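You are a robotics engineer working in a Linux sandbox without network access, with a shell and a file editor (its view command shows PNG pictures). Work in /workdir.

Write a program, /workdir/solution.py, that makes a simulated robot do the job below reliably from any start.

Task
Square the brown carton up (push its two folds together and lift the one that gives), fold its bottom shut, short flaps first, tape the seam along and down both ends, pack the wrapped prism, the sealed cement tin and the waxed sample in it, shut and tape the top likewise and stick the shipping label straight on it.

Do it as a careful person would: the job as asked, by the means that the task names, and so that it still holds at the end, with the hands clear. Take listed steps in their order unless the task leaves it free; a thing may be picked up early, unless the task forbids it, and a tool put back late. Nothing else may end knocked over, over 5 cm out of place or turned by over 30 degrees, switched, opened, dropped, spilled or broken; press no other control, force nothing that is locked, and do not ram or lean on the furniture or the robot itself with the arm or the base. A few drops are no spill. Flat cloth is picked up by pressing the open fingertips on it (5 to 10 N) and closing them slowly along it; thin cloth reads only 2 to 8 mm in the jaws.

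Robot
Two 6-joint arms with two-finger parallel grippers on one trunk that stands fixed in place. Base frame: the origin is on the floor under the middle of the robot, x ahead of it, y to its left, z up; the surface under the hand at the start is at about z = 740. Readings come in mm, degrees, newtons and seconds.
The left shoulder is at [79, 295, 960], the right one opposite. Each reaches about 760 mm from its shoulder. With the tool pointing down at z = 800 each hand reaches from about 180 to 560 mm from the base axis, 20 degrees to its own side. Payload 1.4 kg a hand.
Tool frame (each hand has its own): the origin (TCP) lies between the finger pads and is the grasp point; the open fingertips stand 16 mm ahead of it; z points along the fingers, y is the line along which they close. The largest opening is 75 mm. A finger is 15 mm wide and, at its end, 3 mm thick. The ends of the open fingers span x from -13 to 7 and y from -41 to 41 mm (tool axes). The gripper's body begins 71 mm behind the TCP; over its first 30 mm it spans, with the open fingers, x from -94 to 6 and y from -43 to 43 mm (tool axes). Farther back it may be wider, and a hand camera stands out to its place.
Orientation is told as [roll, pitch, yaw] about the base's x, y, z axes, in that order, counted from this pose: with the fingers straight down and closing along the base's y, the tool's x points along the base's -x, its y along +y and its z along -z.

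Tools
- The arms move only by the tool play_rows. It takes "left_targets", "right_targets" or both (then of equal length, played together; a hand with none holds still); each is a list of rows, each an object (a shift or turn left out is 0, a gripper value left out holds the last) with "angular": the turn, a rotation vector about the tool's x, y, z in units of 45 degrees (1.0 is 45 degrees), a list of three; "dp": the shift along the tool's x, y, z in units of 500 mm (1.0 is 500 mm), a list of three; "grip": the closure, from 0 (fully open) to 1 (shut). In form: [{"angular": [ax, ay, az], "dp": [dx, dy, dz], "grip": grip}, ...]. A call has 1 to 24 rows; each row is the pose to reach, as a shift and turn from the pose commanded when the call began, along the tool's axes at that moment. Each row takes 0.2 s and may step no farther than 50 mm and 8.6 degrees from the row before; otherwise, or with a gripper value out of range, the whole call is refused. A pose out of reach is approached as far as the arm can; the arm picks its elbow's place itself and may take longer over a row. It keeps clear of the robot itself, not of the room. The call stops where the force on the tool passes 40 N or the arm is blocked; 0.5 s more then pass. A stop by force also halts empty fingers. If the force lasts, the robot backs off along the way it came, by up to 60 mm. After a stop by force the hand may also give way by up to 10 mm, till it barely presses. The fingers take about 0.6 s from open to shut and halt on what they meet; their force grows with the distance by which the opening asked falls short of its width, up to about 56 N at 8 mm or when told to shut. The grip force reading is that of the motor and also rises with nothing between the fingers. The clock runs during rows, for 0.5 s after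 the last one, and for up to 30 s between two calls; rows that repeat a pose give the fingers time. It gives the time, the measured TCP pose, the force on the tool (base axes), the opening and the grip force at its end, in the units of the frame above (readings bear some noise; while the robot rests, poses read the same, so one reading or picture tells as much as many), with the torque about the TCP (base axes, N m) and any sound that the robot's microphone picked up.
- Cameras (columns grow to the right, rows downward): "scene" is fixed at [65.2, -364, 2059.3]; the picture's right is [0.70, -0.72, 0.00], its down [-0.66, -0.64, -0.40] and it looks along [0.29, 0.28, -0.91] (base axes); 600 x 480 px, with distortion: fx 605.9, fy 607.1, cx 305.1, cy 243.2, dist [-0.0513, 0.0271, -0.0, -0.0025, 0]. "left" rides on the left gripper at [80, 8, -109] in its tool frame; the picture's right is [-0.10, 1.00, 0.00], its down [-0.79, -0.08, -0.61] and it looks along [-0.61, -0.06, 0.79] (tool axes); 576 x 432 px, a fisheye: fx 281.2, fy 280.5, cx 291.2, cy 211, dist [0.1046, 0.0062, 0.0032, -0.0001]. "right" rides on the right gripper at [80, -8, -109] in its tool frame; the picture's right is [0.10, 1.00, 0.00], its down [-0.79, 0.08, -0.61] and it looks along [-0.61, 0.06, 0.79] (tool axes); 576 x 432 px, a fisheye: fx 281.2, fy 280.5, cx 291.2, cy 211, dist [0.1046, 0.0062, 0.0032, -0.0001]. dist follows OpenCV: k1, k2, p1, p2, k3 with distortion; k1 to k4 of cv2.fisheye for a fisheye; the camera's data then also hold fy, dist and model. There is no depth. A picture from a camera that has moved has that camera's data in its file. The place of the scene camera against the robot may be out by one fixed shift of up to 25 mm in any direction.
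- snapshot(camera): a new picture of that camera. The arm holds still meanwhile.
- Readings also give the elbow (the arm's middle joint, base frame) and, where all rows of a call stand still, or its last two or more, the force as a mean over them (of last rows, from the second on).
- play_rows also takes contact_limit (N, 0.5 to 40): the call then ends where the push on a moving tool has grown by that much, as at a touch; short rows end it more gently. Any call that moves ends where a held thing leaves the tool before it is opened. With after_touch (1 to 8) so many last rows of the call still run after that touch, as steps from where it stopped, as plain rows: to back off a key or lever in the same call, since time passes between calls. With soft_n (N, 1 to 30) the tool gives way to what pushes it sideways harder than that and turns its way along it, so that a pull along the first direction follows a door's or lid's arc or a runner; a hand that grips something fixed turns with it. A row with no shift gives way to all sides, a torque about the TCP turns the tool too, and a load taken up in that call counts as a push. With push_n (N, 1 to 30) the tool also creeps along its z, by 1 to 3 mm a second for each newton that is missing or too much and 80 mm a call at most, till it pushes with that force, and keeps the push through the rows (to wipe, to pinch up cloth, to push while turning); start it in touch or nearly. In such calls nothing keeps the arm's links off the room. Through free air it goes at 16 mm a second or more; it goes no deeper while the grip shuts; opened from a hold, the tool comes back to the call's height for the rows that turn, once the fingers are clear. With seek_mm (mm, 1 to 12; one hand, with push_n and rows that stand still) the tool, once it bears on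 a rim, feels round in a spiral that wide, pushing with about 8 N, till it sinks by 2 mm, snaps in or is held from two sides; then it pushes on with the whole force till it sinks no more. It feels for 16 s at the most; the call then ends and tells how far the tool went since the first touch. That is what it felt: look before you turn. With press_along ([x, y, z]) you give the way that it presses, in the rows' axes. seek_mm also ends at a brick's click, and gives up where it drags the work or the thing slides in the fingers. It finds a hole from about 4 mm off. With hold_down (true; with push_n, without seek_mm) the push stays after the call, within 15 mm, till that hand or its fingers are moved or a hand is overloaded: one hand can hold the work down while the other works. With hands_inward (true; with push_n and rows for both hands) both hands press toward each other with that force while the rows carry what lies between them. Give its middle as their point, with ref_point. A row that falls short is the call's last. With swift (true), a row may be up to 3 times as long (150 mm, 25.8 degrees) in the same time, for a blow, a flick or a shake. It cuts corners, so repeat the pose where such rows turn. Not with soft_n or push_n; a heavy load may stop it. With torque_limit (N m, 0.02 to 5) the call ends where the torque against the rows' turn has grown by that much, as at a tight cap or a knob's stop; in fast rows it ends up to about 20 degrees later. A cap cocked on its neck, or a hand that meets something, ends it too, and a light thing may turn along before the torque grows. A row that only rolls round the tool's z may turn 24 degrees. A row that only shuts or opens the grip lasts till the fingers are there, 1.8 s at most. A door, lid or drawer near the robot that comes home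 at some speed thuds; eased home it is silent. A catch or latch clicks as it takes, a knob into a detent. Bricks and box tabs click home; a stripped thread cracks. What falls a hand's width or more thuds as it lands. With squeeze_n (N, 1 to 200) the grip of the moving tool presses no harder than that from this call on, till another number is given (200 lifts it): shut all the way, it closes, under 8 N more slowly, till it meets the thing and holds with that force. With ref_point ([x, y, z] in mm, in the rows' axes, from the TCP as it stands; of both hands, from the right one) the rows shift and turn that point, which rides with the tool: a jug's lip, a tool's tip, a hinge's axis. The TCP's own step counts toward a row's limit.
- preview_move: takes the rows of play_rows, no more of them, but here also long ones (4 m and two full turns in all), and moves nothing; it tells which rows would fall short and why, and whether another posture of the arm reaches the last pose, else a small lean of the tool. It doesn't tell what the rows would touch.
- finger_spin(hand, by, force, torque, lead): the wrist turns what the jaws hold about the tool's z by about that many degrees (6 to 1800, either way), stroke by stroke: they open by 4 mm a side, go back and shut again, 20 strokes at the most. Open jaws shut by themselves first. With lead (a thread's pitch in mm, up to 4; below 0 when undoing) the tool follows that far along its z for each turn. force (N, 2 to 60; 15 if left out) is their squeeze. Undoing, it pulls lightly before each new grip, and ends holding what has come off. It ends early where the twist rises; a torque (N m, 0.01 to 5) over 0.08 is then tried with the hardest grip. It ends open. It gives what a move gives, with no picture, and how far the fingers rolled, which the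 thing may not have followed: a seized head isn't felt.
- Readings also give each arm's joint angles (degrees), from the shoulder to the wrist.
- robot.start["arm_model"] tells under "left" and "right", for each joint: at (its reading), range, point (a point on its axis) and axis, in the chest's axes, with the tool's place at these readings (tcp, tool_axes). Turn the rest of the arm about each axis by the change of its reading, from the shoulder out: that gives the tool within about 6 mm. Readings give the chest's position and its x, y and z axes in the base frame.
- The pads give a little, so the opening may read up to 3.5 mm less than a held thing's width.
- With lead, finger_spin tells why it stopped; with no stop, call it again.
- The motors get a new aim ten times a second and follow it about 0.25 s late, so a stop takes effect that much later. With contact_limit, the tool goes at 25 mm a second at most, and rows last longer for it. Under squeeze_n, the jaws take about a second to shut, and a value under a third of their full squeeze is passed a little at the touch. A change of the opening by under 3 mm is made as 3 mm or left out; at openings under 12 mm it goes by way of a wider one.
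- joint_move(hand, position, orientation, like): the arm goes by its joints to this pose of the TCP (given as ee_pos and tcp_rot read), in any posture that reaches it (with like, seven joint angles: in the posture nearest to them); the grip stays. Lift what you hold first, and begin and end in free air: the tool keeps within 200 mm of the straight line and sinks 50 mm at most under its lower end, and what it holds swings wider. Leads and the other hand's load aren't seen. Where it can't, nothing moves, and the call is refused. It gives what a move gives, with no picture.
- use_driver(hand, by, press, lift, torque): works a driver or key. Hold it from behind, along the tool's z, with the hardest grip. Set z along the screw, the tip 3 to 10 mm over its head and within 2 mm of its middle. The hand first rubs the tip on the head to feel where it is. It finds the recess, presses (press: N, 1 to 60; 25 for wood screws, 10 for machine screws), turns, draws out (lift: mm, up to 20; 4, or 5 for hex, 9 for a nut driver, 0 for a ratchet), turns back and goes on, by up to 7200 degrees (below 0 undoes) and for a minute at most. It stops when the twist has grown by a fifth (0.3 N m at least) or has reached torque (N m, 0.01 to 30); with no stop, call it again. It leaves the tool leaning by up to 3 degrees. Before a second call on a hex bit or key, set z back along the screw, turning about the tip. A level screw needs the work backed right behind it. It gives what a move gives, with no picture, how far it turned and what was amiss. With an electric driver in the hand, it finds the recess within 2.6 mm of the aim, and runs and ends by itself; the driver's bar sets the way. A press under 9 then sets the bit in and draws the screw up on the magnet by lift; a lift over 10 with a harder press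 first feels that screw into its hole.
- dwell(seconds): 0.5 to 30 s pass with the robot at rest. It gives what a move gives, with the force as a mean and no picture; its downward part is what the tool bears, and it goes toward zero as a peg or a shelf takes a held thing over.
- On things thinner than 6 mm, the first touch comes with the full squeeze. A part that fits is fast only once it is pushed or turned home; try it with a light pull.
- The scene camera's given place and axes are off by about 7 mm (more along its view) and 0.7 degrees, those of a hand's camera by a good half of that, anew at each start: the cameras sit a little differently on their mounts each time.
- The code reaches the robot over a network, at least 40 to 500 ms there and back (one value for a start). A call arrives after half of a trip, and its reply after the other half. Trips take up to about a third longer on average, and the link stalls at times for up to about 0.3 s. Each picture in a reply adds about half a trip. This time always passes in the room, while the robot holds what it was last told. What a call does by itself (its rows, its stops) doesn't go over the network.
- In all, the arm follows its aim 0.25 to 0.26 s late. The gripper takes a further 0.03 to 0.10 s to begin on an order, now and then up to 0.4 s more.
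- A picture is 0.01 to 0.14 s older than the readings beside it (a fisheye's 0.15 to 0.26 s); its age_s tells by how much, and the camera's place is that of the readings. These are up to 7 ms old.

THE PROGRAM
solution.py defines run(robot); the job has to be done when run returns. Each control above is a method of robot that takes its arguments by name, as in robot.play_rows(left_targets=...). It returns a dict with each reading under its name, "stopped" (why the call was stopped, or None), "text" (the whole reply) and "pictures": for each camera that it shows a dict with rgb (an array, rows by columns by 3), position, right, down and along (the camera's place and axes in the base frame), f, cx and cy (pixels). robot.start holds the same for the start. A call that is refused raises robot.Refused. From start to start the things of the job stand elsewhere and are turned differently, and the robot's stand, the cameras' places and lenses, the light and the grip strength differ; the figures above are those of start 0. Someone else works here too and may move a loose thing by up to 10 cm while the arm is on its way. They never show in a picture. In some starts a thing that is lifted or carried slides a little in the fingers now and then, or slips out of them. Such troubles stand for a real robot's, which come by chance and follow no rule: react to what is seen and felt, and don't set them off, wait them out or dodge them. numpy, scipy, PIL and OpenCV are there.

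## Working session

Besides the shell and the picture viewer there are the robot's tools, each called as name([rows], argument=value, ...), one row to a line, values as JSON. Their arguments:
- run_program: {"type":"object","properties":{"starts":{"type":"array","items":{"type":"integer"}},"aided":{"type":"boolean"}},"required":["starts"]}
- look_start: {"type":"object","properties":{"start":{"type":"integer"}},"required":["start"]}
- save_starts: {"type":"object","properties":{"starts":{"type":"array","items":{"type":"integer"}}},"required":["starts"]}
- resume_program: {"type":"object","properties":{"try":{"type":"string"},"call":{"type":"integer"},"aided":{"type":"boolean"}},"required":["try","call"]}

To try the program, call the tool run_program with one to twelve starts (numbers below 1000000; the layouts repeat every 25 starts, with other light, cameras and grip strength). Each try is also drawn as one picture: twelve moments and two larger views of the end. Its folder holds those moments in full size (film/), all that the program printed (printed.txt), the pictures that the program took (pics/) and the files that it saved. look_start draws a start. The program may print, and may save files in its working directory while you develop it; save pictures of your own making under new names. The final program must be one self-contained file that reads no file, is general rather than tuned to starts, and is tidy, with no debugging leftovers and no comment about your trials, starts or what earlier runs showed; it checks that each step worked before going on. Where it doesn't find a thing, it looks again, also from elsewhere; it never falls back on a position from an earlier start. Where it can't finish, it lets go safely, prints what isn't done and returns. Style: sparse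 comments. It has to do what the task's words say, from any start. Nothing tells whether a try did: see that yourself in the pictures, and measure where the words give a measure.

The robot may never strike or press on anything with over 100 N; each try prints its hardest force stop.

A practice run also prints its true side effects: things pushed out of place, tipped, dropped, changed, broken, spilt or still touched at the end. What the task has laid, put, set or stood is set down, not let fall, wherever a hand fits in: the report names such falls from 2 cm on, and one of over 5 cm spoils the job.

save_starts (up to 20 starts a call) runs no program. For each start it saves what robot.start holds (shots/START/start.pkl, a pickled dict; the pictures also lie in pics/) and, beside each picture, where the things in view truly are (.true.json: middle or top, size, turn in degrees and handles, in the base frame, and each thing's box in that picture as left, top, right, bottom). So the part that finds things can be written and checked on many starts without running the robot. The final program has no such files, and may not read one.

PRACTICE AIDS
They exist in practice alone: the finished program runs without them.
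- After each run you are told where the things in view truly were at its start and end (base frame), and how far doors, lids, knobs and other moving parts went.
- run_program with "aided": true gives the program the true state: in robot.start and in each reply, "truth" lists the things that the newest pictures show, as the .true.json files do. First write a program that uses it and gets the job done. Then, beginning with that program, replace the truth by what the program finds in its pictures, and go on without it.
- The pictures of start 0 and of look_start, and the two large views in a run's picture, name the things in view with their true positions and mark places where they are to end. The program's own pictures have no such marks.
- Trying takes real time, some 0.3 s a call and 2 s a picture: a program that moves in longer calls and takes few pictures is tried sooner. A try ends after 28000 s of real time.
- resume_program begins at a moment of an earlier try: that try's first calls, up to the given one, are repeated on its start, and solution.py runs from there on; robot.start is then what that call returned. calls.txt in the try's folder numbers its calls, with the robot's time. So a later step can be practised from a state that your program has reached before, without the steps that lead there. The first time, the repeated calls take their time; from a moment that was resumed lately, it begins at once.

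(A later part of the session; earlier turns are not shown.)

```bash
cd /workdir && ls && wc -l src/*.py exp/lib.py
```

```text
__pycache__
crop.py
dev.py
exp
mk.sh
mont.py
pics
runs
shots
show.sh
solution.py
src
start0
v
  188 src/10_geom.py
   66 src/20_cam.py
   79 src/30_space.py
  343 src/40_rig.py
   47 src/45_choice.py
  166 src/50_sight.py
  133 src/60_work.py
  158 exp/lib.py
 1180 total
```

```bash
cd /workdir && cat src/10_geom.py src/20_cam.py src/30_space.py
```

```text
import functools
import math

import cv2
import numpy as np
from scipy.optimize import least_squares
from scipy.spatial.transform import Rotation

HANDS = ("left", "right")
SIDE = {"left": -1.0, "right": 1.0}
TABLE = 740.0
UP = np.array([0.0, 0.0, 1.0])
DOWN_AXES = np.diag([-1.0, 1.0, -1.0])
LEVEL_AXES = np.array([[0.0, 0, 1], [0, 1, 0], [-1, 0, 0]])
JOINT_LOW = np.array([-148.0, -88, 15, -88, 2, -118])
JOINT_HIGH = np.array([173.0, 118, 175, 88, 178, 118])
UPPER_ARM, FOREARM, FORE_BEND = 264.0, math.hypot(245, 60), math.degrees(math.atan2(60, 245))
WRIST_LINK = 74.0
TCP_FROM_WRIST = np.array([44.0, 0.0, 166.3])


def vec(*a):
    return np.array(a, float)


def unit(v):
    v = np.asarray(v, float)
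    return v / np.linalg.norm(v)


def norm(v):
    return float(np.linalg.norm(v))


def sind(a):
    return math.sin(math.radians(a))


def cosd(a):
    return math.cos(math.radians(a))


def atan2d(y, x):
    return math.degrees(math.atan2(y, x))


def wrap(a, period=360.0):
    return (a + period / 2) % period - period / 2


def rx(a):
    c, s = cosd(a), sind(a)
    return np.array([[1, 0, 0], [0, c, -s], [0, s, c]])


def ry(a):
    c, s = cosd(a), sind(a)
    return np.array([[c, 0, s], [0, 1, 0], [-s, 0, c]])


def rz(a):
    c, s = cosd(a), sind(a)
    return np.array([[c, -s, 0], [s, c, 0], [0, 0, 1]])


def rotvec(r):
    return cv2.Rodrigues(np.radians(np.asarray(r, float)))[0]


def rotlog(R):
    return Rotation.from_matrix(R).as_rotvec(degrees=True)


def pose(p=(0, 0, 0), R=None):
    T = np.eye(4)
    T[:3, 3] = p
    if R is not None:
        T[:3, :3] = R
    return T


def inv(T):
    return pose(-T[:3, :3].T @ T[:3, 3], T[:3, :3].T)


def apply(T, pts):
    return np.asarray(pts, float) @ T[:3, :3].T + T[:3, 3]


def shifted(T, d):
    return pose(T[:3, 3] + d, T[:3, :3])


def turned(T, R, about):
    about = np.asarray(about, float)
    return pose(about + R @ (T[:3, 3] - about), R @ T[:3, :3])


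def axes(z, x=None, y=None):
    """Rotation whose z is given and whose x (or y) lies nearest to the given one."""
    z = unit(z)
    if x is None:
        x = np.cross(y, z)
    x = unit(np.asarray(x, float) - z * np.dot(x, z))
    return np.column_stack([x, np.cross(z, x), z])


def place(point, R, at=(0, 0, 0)):
    """Pose with axes R that brings its own point `at` to `point`."""
    return pose(np.asarray(point, float) - R @ np.asarray(at, float), R)


def blend(A, B, t):
    R = A[:3, :3] @ rotvec(t * rotlog(A[:3, :3].T @ B[:3, :3]))
    return pose(A[:3, 3] + t * (B[:3, 3] - A[:3, 3]), R)


def gap(A, B):
    return norm(A[:3, 3] - B[:3, 3]), norm(rotlog(A[:3, :3].T @ B[:3, :3]))


def arm_base(hand):
    return vec(60, -300 * SIDE[hand], 960)


def arm_chain(hand, q):
    """Shoulder, elbow, wrist pitch point, wrist centre and the TCP's pose."""
    s = SIDE[hand]
    Y = rz(s * q[0])
    shoulder = arm_base(hand) + Y @ vec(20, 0, 0)
    elbow = shoulder + Y @ ry(q[1]) @ vec(0, 0, UPPER_ARM)
    pitch = elbow + Y @ ry(q[1] + q[2] - 90) @ vec(245, 0, 60)
    P = Y @ ry(q[1] + q[2] + q[3] - 90)
    wrist = pitch + P[:, 0] * WRIST_LINK
    R = P @ rz(-s * (q[4] - 90)) @ rx(s * q[5]) @ LEVEL_AXES
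    return shoulder, elbow, pitch, wrist, pose(wrist + R @ TCP_FROM_WRIST, R)


def fk(hand, q):
    return arm_chain(hand, q)[4]


def ik(hand, T):
    """Joint angles for a pose, and the degrees to spare at the nearest limit (below 0: out of reach)."""
    s = SIDE[hand]
    R = T[:3, :3]
    w = T[:3, 3] - R @ TCP_FROM_WRIST - arm_base(hand)
    yaw = atan2d(w[1], w[0])
    M = rz(-yaw) @ R @ LEVEL_AXES.T
    swing = math.degrees(math.asin(max(-1.0, min(1.0, M[1, 0]))))
    pitch = wrap(atan2d(-M[2, 0], M[0, 0]) - 45) + 45
    roll = atan2d(-M[1, 2], M[1, 1])
    r = math.hypot(w[0], w[1]) - 20 - WRIST_LINK * cosd(pitch)
    z = w[2] + WRIST_LINK * sind(pitch)
    d = math.hypot(r, z)
    c = (d * d - UPPER_ARM ** 2 - FOREARM ** 2) / (2 * UPPER_ARM * FOREARM)
    bend = math.degrees(math.acos(max(-1.0, min(1.0, c))))
    lean = atan2d(r, z) - atan2d(FOREARM * sind(bend), UPPER_ARM + FOREARM * cosd(bend))
    elbow = bend + FORE_BEND
    q = vec(s * yaw, lean, elbow, pitch + 90 - lean - elbow, 90 - s * swing, s * roll)
    spare = min((q - JOINT_LOW).min(), (JOINT_HIGH - q).min())
    if c > 1:
        spare = min(spare, UPPER_ARM + FOREARM - d - 1)
    return q, spare


def read_pose(reply, hand):
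    r = reply[hand + "_tcp_rot"]
    return pose(reply[hand + "_ee_pos"], rz(r[2]) @ ry(r[1]) @ rx(r[0]) @ DOWN_AXES)


def read_joints(reply, hand):
    return np.delete(np.array(reply[hand + "_joint angles"], float), 2)


def told_angles(R):
    return Rotation.from_matrix(R @ DOWN_AXES).as_euler("xyz", degrees=True)


def jacobian(hand, q):
    """Motion of the TCP (m, rad) for a radian of each joint."""
    shoulder, elbow, pitch, wrist, T = arm_chain(hand, q)
    s = SIDE[hand]
    across = rz(s * q[0])[:, 1]
    over = np.cross(wrist - pitch, across) / WRIST_LINK
    points = np.array([arm_base(hand), shoulder, elbow, pitch, wrist, wrist])
    turns = np.array([s * UP, across, across, across, -s * over, s * T[:3, 2]])
    return np.vstack([np.cross(turns, T[:3, 3] - points).T / 1000, turns.T])


class View:
    """One picture with its camera."""

    def __init__(self, pic):
        self.rgb = np.ascontiguousarray(pic["rgb"])
        R = np.column_stack([pic["right"], pic["down"], pic["along"]])
        self.told = pose(pic["position"], Rotation.from_matrix(R).as_matrix())
        self.T = self.told.copy()
        self.f = vec(pic["f"], pic.get("fy", pic["f"]))
        self.c = vec(pic["cx"], pic["cy"])
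        self.k = np.zeros(5)
        self.k[:len(pic.get("dist", []))] = pic.get("dist", [])
        self.fisheye = pic.get("model") == "fisheye"
        self.h, self.w = self.rgb.shape[:2]

    def project(self, pts, T=None):
        T = self.T if T is None else T
        p = (np.asarray(pts, float) - T[:3, 3]) @ T[:3, :3]
        x, y, z = p[..., 0], p[..., 1], p[..., 2]
        k = self.k
        if self.fisheye:
            r = np.hypot(x, y) + 1e-9
            t = np.arctan2(r, z)
            t2 = t * t
            s = t * (1 + t2 * (k[0] + t2 * (k[1] + t2 * (k[2] + t2 * k[3])))) / r
            return np.stack([x * s, y * s], -1) * self.f + self.c
        z = np.maximum(z, 1.0)
        x, y = x / z, y / z
        r2 = np.minimum(x * x + y * y, 2.0)
        s = 1 + r2 * (k[0] + r2 * (k[1] + r2 * k[4]))
        u = x * s + 2 * k[2] * x * y + k[3] * (r2 + 2 * x * x)
        v = y * s + k[2] * (r2 + 2 * y * y) + 2 * k[3] * x * y
        return np.stack([u, v], -1) * self.f + self.c

    def rays(self, px):
        d = ((np.asarray(px, float) - self.c) / self.f).reshape(-1, 1, 2)
        if self.fisheye:
            d = d[:, 0]
            r = np.hypot(d[:, 0], d[:, 1]) + 1e-9
            t, k = r.copy(), self.k
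            for _ in range(12):
                t2 = t * t
                t = 0.5 * t + 0.5 * r / (1 + t2 * (k[0] + t2 * (k[1] + t2 * (k[2] + t2 * k[3]))))
            v = np.column_stack([d * (np.sin(t) / r)[:, None], np.cos(t)])
        else:
            v = np.column_stack([cv2.undistortPoints(d, np.eye(3), self.k)[:, 0], np.ones(len(d))])
            v /= np.linalg.norm(v, axis=1)[:, None]
        return (v @ self.T[:3, :3].T).reshape(np.shape(px)[:-1] + (3,))

    def on_level(self, px, z):
        v, o = self.rays(px), self.T[:3, 3]
        return o + v * ((z - o[2]) / np.minimum(v[..., 2], -1e-3))[..., None]

    def inside(self, px, margin=0):
        px = np.asarray(px)
        return ((px[..., 0] >= margin) & (px[..., 0] <= self.w - 1 - margin)
                & (px[..., 1] >= margin) & (px[..., 1] <= self.h - 1 - margin))

    def sample(self, px, image=None):
        px = np.asarray(px, np.float32)
        flat = px.reshape(-1, px.shape[-2], 2)
        image = self.rgb if image is None else image
        out = cv2.remap(image, flat, None, cv2.INTER_LINEAR)
        return out.reshape(px.shape[:-1] + image.shape[2:])


# Finger cross-sections in tool axes: z, x from, x to, thickness.
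FINGER = [(16, -11, 5, 3), (6, -14, 7, 5), (-6, -19, 7, 9), (-20, -28, 8, 14), (-33, -41, 9, 20),
          (-45, -58, 11, 26), (-55, -80, 13, 33), (-66, -80, 14, 33)]
TIP = vec(-3, 0, 16)
CAMERA_AT = {h: vec(80, -8 * SIDE[h], -109) for h in HANDS}


@functools.lru_cache(maxsize=None)
def hand_balls(hand, opening):
    """Balls (x, y, z, radius) that cover a gripper, in tool axes."""
    balls = []
    for z, x0, x1, thick in FINGER:
        for side in (-1, 1):
            for x in np.linspace(x0, x1, 2 + int((x1 - x0) / 25)):
                balls.append((x, side * opening / 2, z, 0))
                balls.append((x, side * (opening / 2 + thick * (1 if x > -50 else 0.5)), z, 0))
    balls += [(x, y, -76, 7) for x in (-87, -65, -44, -22, -1) for y in (-38, -13, 13, 38)]
    balls += [(-80, y, -95, 13) for y in (-12, 12)]
    balls += [(-44, 0, z, 31) for z in (-105, -125, -145, -166, -180)]
    balls += [(x, CAMERA_AT[hand][1], -120, 8) for x in (-5, 15, 35, 55)]
    balls.append((*(CAMERA_AT[hand] + vec(6, 0, -8)), 20))
    return np.array(balls, float)


def arm_balls(hand, q):
    """Balls that cover the wrist and the links, in the base frame."""
    shoulder, elbow, pitch, wrist, _ = arm_chain(hand, q)
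    across = rz(SIDE[hand] * q[0])[:, 1]
    ahead = (wrist - pitch) / WRIST_LINK
    over = np.cross(ahead, across)
    balls = [(*(wrist + over * 45), 34), (*(wrist + over * 65), 32), (*(wrist + over * 45 - ahead * 35), 34)]
    balls += [(*(pitch + across * s), 36) for s in (-14, 14)]
    crook = elbow + ry_about(across, q[1] + q[2] - 90) @ UP * 60
    balls += [(*(crook + (pitch - crook) * t), 34) for t in np.linspace(0, 0.86, 7)]
    balls += [(*(shoulder + (elbow - shoulder) * t), 44) for t in (0.5, 0.75, 1.0)]
    return np.array(balls)


def ry_about(axis, angle):
    return rotvec(axis * angle)


class Box:
    def __init__(self, T, low, high, name=""):
        low, high = np.asarray(low, float), np.asarray(high, float)
        self.R, self.mid, self.half = T[:3, :3], apply(T, (low + high) / 2), np.abs(high - low) / 2
        self.name = name

    def distance(self, pts):
        d = np.abs((pts - self.mid) @ self.R) - self.half
        return np.linalg.norm(np.maximum(d, 0), axis=-1) + np.minimum(d.max(-1), 0)


class Drum:
    def __init__(self, xy, radius, top, name=""):
        self.xy, self.radius, self.top, self.name = np.asarray(xy, float)[:2], radius, top, name

    def distance(self, pts):
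        a = np.linalg.norm(pts[..., :2] - self.xy, axis=-1) - self.radius
        b = pts[..., 2] - self.top
        return np.hypot(np.maximum(a, 0), np.maximum(b, 0)) + np.minimum(np.maximum(a, b), 0)


class Balls:
    def __init__(self, balls, name=""):
        self.balls, self.name = balls, name

    def distance(self, pts):
        return (np.linalg.norm(pts[..., None, :] - self.balls[:, :3], axis=-1) - self.balls[:, 3]).min(-1)


def moved(T, balls):
    return np.column_stack([apply(T, balls[:, :3]), balls[:, 3]])


def room(balls, things):
    return min([float((t.distance(balls[:, :3]) - balls[:, 3]).min()) for t in things] + [999.0])
```

```bash
cd /workdir && cat src/40_rig.py src/45_choice.py
```

```text
class Trouble(Exception):
    pass


# Per joint: how far friction holds it behind its command, its droop, its play (degrees), its stiffness (N m / rad).
FRICTION = vec(0.38, 1.05, 0.95, 1.28, 1.12, 0.87)
DROOP = vec(0, 0.22, 0.2, 0.05, 0, 0)
PLAY = vec(0.17, 0.06, 0.03, 0.05, 0.08, 0.08)
STIFFNESS = vec(80, 80, 80, 10, 10, 10)
USUAL_POSTURE = vec(5, 15, 95, 70, 90, 0)
TRUNK = [Box(pose(), (-200, -400, 0), (125, 400, 900), "trunk"), Drum((-20, 0), 60, 1700, "mast")]
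TABLE_TOP = Box(pose(), (0, -2000, 0), (2000, 2000, TABLE), "table")


def friction(q):
    return FRICTION + vec(0, 0.9 * sind(q[1]), 0, 0, 0, 0)


def between(A, B, mm=30.0, deg=5.0):
    d, a = gap(A, B)
    n = max(1, math.ceil(max(d / mm, a / deg)))
    return [blend(A, B, (k + 1) / n) for k in range(n)]


def through(poses, mm=30.0, deg=5.0):
    return [T for A, B in zip(poses, poses[1:]) for T in between(A, B, mm, deg)]


class Arm:
    """State of one arm. Poses are true ones; `error` (joint offsets, base, camera mount) maps readings to them."""

    def __init__(self, hand, reply):
        self.hand = hand
        self.set_error(np.zeros(18))
        self.lean = np.zeros(6)
        self.read(reply)
        self.command = self.q.copy()
        self.aim = self.q.copy()
        self.sure = False
        self.load = None
        self.weight = None

    def set_error(self, error):
        self.error = error
        base = arm_base(self.hand)
        drift = (fk(self.hand, USUAL_POSTURE + error[:6]) - fk(self.hand, USUAL_POSTURE))[:3, 3]
        self.base = pose(base - drift + error[6:9], rotvec(error[9:12])) @ pose(-base)
        self.unbase = inv(self.base)
        self.mount = pose(error[12:15], rotvec(error[15:18]))

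    def read(self, reply):
        h = self.hand
        self.told = read_pose(reply, h)
        self.q = read_joints(reply, h)
        finer = ik(h, self.told)[0]
        if np.abs(finer - self.q).max() < 0.4:
            self.q = finer
        self.force = np.array(reply.get(h + "_mean force", reply[h + "_force"]), float)
        self.moment = np.array(reply[h + "_moment"], float)
        self.opening = reply[h + "_opening"]

    def at(self, q):
        return self.base @ fk(self.hand, q + self.error[:6])

    def solve(self, T):
        q, spare = ik(self.hand, self.unbase @ T)
        q = q - self.error[:6]
        return q, min(spare if q[2] < 20 else 99, (q - JOINT_LOW).min(), (JOINT_HIGH - q).min())

    @property
    def now(self):
        return self.at(self.q - PLAY * self.lean)

    @property
    def goal(self):
        return self.at(self.aim)

    def balls(self, q=None, opening=None, load=True):
        q = self.q if q is None else q
        tool = hand_balls(self.hand, round(self.opening if opening is None else opening))
        if load and self.load is not None:
            tool = np.vstack([tool, self.load])
        return np.vstack([moved(self.at(q), tool), moved(self.base, arm_balls(self.hand, q + self.error[:6]))])

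    def bulk(self, q=None, opening=None):
        """A coarse cover, as an obstacle for the other arm."""
        q = self.q if q is None else q
        half = (self.opening if opening is None else opening) / 2
        fingers = np.array([(x, s * (half + y), z, r) for s in (-1, 1) for x, y, z, r in
                            ((-4, 0, 4, 13), (-10, 4, -20, 19), (-12, 12, -50, 27), (-50, 8, -55, 27))])
        rest = self.balls(q, opening)
        return Balls(np.vstack([moved(self.at(q), fingers), rest[rest[:, 3] > 0]]), self.hand + " arm")


class Rig:
    def __init__(self, robot):
        self.robot = robot
        self.arm = {h: Arm(h, robot.start) for h in HANDS}
        self.scene_error = pose()
        self.rng = np.random.default_rng(0)

    def call(self, name, **args):
        reply = getattr(self.robot, name)(**args)
        dev_reply(self, name, reply)  # dev
        if "left_ee_pos" in reply:
            for arm in self.arm.values():
                arm.read(reply)
        return reply

    def other(self, hand):
        return self.arm["left" if hand == "right" else "right"]

    def look(self, camera):
        view = View(self.call("snapshot", camera=camera)["pictures"][camera])
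        view.camera = camera
        view.joints = {h: a.q - PLAY * a.lean for h, a in self.arm.items()}
        view.openings = {h: a.opening for h, a in self.arm.items()}
        if camera in HANDS:
            view.mount = inv(self.arm[camera].told) @ view.told
        self.aim_view(view)
        dev_view(self, view)  # dev
        return view

    def aim_view(self, view):
        if view.camera in HANDS:
            arm = self.arm[view.camera]
            view.T = arm.at(view.joints[view.camera]) @ view.mount @ arm.mount
        else:
            view.T = view.told @ self.scene_error

    def resync(self, hand):
        """Makes the commanded pose known again; needs free air."""
        arm = self.arm[hand]
        if arm.sure:
            return
        q = np.clip(arm.q, JOINT_LOW + 1, JOINT_HIGH - 1)
        T = fk(hand, q)
        try:
            self.call("joint_move", hand=hand, position=T[:3, 3].tolist(),
                      orientation=told_angles(T[:3, :3]).tolist(), like=np.insert(q, 2, 0).tolist())
        except self.robot.Refused as why:
            log("resync refused", why); DEV["n"] += 1  # dev
            return
        arm.command, arm.aim, arm.lean, arm.sure = q, arm.q.copy(), np.zeros(6), True

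    def commands(self, arm, joints, pushes, lean):
        """Commands that lead the joints by their friction and by the give under load."""
        out, last = [], arm.aim
        for q, push in zip(joints, pushes):
            lean = np.clip(lean + (q - last) / 0.15, -1, 1)
            last = q
            wrench = np.zeros(6)
            wrench[:len(push)] = push
            if arm.weight is not None:
                lift = UP * arm.weight[0]
                wrench += np.r_[lift, np.cross(fk(arm.hand, q)[:3, :3] @ arm.weight[1] / 1000, lift)]
            give = np.degrees(jacobian(arm.hand, q).T @ wrench / STIFFNESS) if wrench.any() else 0.0
            out.append((np.clip(q + lean * friction(q) - DROOP + give, JOINT_LOW + 0.5, JOINT_HIGH - 0.5), q, lean))
        return out

    def run(self, paths, grip=None, push=None, rest=1, **options):
        """Plays poses (or joint angles) for one or both hands. Returns why it stopped, or None."""
        count = max(len(p) for p in paths.values()) + rest

        def padded(items):
            return list(items) + [items[-1]] * (count - len(items))

        plans, grips = {}, {}
        for h, path in paths.items():
            arm = self.arm[h]
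            joints = [np.clip(p if np.ndim(p) == 1 else arm.solve(p)[0], JOINT_LOW, JOINT_HIGH) for p in path]
            dev_reach(arm, path)  # dev
            force = (push or {}).get(h, np.zeros(3))
            plans[h] = self.commands(arm, padded(joints), padded(force if isinstance(force, list) else [force]), arm.lean)
            value = (grip or {}).get(h)
            grips[h] = padded(value if isinstance(value, list) else [value])
        steps, last = [], {h: self.arm[h].command for h in paths}
        for k in range(count):
            gaps = [gap(fk(h, last[h]), fk(h, plans[h][k][0])) for h in paths]
            n = max(1, math.ceil(max(max(d / 46, a / 7.9) for d, a in gaps)))
            for i in range(1, n + 1):
                steps.append({h: (last[h] + (plans[h][k][0] - last[h]) * i / n, *plans[h][k][1:], grips[h][k])
                              for h in paths})
            last = {h: plans[h][k][0] for h in paths}
        size = math.ceil(len(steps) / math.ceil(len(steps) / 24))
        size = DEV.get("chunk") or size  # dev
        for first in range(0, len(steps), size):
            stopped = self.play(steps[first:first + size], options)
            if DEV.get("chunk"): DEV["trace"](self)  # dev
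            if stopped:
                return stopped
        return None

    def play(self, steps, options):
        args = {}
        for h in steps[0]:
            origin, rows = inv(fk(h, self.arm[h].command)), []
            for step in steps:
                D = origin @ fk(h, step[h][0])
                rows.append({"dp": (D[:3, 3] / 500).tolist(), "angular": (rotlog(D[:3, :3]) / 45).tolist()})
                if step[h][3] is not None:
                    rows[-1]["grip"] = float(step[h][3])
            args[h + "_targets"] = rows
        reply = self.call("play_rows", **args, **options)
        for h in steps[0]:
            arm = self.arm[h]
            if reply["stopped"]:
                track = [arm.command] + [step[h][0] for step in steps]
                track = [a + (b - a) * t for a, b in zip(track, track[1:]) for t in np.linspace(0, 1, 9)]
                arm.command = min(track, key=lambda q: norm(fk(h, q)[:3, 3] - arm.told[:3, 3]))
                arm.aim, arm.lean, arm.sure = arm.q.copy(), np.zeros(6), False
            else:
                arm.command, arm.aim, arm.lean = steps[-1][h][:3]
        dev_moved(self, list(steps[0]), reply)  # dev
        return reply["stopped"]

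    def go(self, hand, *poses, mm=30.0, deg=5.0, grip=None, push=None, **options):
        path = through([self.arm[hand].goal, *poses], mm, deg)
        return self.run({hand: path}, {hand: grip}, None if push is None else {hand: push}, **options)

    def go_both(self, left, right, mm=30.0, deg=5.0, **options):
        ends = {"left": left, "right": right}
        n = max(len(between(self.arm[h].goal, ends[h], mm, deg)) for h in HANDS)
        return self.run({h: [blend(self.arm[h].goal, ends[h], (k + 1) / n) for k in range(n)] for h in HANDS}, **options)

    def trim(self, *hands, within=3.5, tries=2):
        """Nudges the joints that friction has left off their aim."""
        for _ in range(tries):
            step = {}
            for arm in (self.arm[h] for h in hands):
                if gap(arm.now, arm.goal)[0] > within:
                    miss, lead = arm.aim - arm.q + PLAY * arm.lean, arm.command - arm.q
                    way, off = np.sign(miss), np.abs(miss) > np.where(miss * arm.lean > 0, 0.1, 0.35)
                    command = arm.q + miss + way * np.maximum(way * lead, 0.85 * friction(arm.q) - way * DROOP)
                    step[arm.hand] = (np.where(off, command, arm.command), arm.aim, np.where(off, way, arm.lean), None)
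            if not step:
                return
            self.play([step] * 2, {})

    def grip(self, hand, opening, squeeze=None, push=None):
        options = {} if squeeze is None else {"squeeze_n": squeeze}
        return self.run({hand: [self.arm[hand].aim]}, {hand: 1 - opening / 75}, push and {hand: vec(*push)}, 2, **options)

    def plan(self, hand, end, things, margin=20.0, opening=None):
        """A way for the joints from the present aim to `end` that keeps clear of the things."""
        arm = self.arm[hand]
        things = list(things) + TRUNK + [TABLE_TOP, self.other(hand).bulk()]
        ends = [arm.aim, end]

        def rooms(q):
            balls = arm.balls(q, opening)
            return np.array([room(balls, [t]) for t in things])

        tips = [arm.at(q) for q in ends]
        slack = [np.minimum(rooms(q) - 1.5, margin) for q in ends]

        def free(q):
            T = arm.at(q)
            need = np.full(len(things), margin)
            for tip, near in zip(tips, slack):
                need = np.minimum(need, near + 0.25 * norm(T[:3, 3] - tip[:3, 3]))
            return self.unfolded(hand, q) and (rooms(q) >= need).all()

        def clear(a, b):
            n = math.ceil(reach_of(b - a) / 14)
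            order = sorted(range(1, n + 1), key=lambda k: -(k & -k))
            return all(free(a + (b - a) * k / n) for k in order)

        if clear(*ends):
            return ends
        trees = [[(ends[0], None)], [(ends[1], None)]]
        low = np.maximum(np.minimum(*ends) - vec(30, 45, 40, 45, 35, 35), JOINT_LOW + 3)
        high = np.minimum(np.maximum(*ends) + vec(25, 15, 35, 35, 35, 35), JOINT_HIGH - 3)

        def grow(tree, target, limit):
            node = min(tree, key=lambda n: reach_of(n[0] - target))
            for _ in range(limit):
                far = reach_of(target - node[0])
                q = target if far < 60 else node[0] + (target - node[0]) * 60 / far
                if not clear(node[0], q):
                    break
                node = (q, node)
                tree.append(node)
                if far < 60:
                    return node, True
            return node, False

        for turn in range(900):
            side = turn % 2
            target = self.rng.uniform(low, high)
            if turn < 8:
                T = tips[side]
                target, spare = arm.solve(shifted(T, [UP * 90, -T[:3, 2] * 90, UP * 160, UP * 70 - T[:3, 2] * 110][turn // 2]))
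                if spare < 1:
                    continue
            a, _ = grow(trees[side], target, 4)
            b, met = grow(trees[1 - side], a[0], 40)
            if met:
                break
        else:
            return None
        halves = []
        for node in ((a, b) if side == 0 else (b, a)):
            halves.append([])
            while node is not None:
                halves[-1].append(node[0])
                node = node[1]
        way = halves[0][::-1] + halves[1][1:]
        for _ in range(40):
            i, j = sorted(self.rng.integers(0, len(way), 2))
            if j > i + 1 and clear(way[i], way[j]):
                way[i + 1:j] = []
        return way

    @staticmethod
    def unfolded(hand, q):
        """Whether the hand and its camera stay clear of their own arm."""
        shoulder, elbow, pitch, _, T = arm_chain(hand, q)
        links = np.array([a + (b - a) * t for a, b in ((shoulder - UP * 60, elbow), (elbow, pitch)) for t in (0, 0.2, 0.4, 0.6, 0.8)])
        ends = apply(T, [CAMERA_AT[hand], TIP])
        return np.linalg.norm(links[:, None] - ends, axis=-1).min() > 105

    def travel(self, hand, target, things, margin=20.0, opening=None, speed=1.0, rest=1):
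        arm = self.arm[hand]
        end = target if np.ndim(target) == 1 else arm.solve(target)[0]
        widest = max(arm.opening, opening or 0)
        way = self.plan(hand, end, things, margin, widest) or self.plan(hand, end, things, margin / 3, widest)
        if way is None:
            raise Trouble(f"no free way for the {hand} hand")
        path = []
        for a, b in zip(way, way[1:]):
            d, turn = np.sum([gap(fk(hand, a + (b - a) * t), fk(hand, a + (b - a) * (t + 0.25))) for t in (0, 0.25, 0.5, 0.75)], 0)
            n = max(1, math.ceil(max(d / 40, turn / 7, np.abs(b - a).max() / 8) / speed))
            path += [a + (b - a) * (k + 1) / n for k in range(n)] + [b]
        grip = None if opening is None else {hand: 1 - opening / 75}
        return self.run({hand: path[:-1]}, grip, rest=rest)


def reach_of(dq):
    """Roughly how far (mm) a change of the joints moves the hand."""
    return norm(dq * vec(9, 9, 7, 4.5, 3.3, 2.2))


def strain(q, spare):
    """How awkward a posture is: near a limit, stretched out, or with the wrist's axes in line."""
    return max(0, 10 - spare) ** 2 / 4 + max(0, 62 - q[2]) ** 2 / 40 + max(0, abs(q[4] - 90) - 58) ** 2 / 20


def choose(rig, hand, options, things, opening, clear=15.0, least=2.0):
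    """The best of the options (cost, poses, value). A pose may come with things of its own, which it may touch."""
    arm, ranked = rig.arm[hand], []
    for cost, steps, value in options:
        steps = [step if isinstance(step, tuple) else (step, []) for step in steps]
        joints, worst = [], 0.0
        for T, _ in steps:
            q, spare = arm.solve(T)
            if spare < 2 or (joints and np.abs(q - joints[-1]).max() > 75):
                break
            joints.append(q)
            worst = max(worst, strain(q, spare))
        else:
            ranked.append((cost + worst, len(ranked), joints, steps, value))
    best = (math.inf, None)
    for cost, _, joints, steps, value in sorted(ranked):
        if cost >= best[0]:
            break
        tight = clear
        for q, (T, touched) in zip(joints, steps):
            balls = arm.balls(q, opening)
            relief = np.maximum(0, clear + 2 - 0.13 * np.linalg.norm((balls[:, :3] - apply(T, TIP)) @ T[:3, ::2], axis=1))
            tight = min(tight, room(balls, list(things) + TRUNK), room(balls - np.outer(relief, (0, 0, 0, 1)), touched + [TABLE_TOP]))
            if tight < least or not rig.unfolded(hand, q):
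                break
        else:
            best = min(best, (cost + (clear - tight) ** 2 / 4, value), key=lambda b: b[0])
    return best


def tip_on(point, R, toward, opening=0.0):
    """Pose whose fingertips' middle lies over `point`, their foremost corner in the plane there."""
    lead = np.abs(toward @ R[:, :2]) @ (8, opening / 2 + 3)
    return place(point - toward * lead, R, TIP)


def leaning(rng, direction, most, least=0.0):
    """A random tool orientation within so many degrees of a direction."""
    slant = math.sqrt(rng.uniform(least ** 2, most ** 2))
    return axes(direction, x=(0.3, 0.5, 0.7)) @ rz(rng.uniform(0, 360)) @ ry(slant) @ rz(rng.uniform(0, 360))
```

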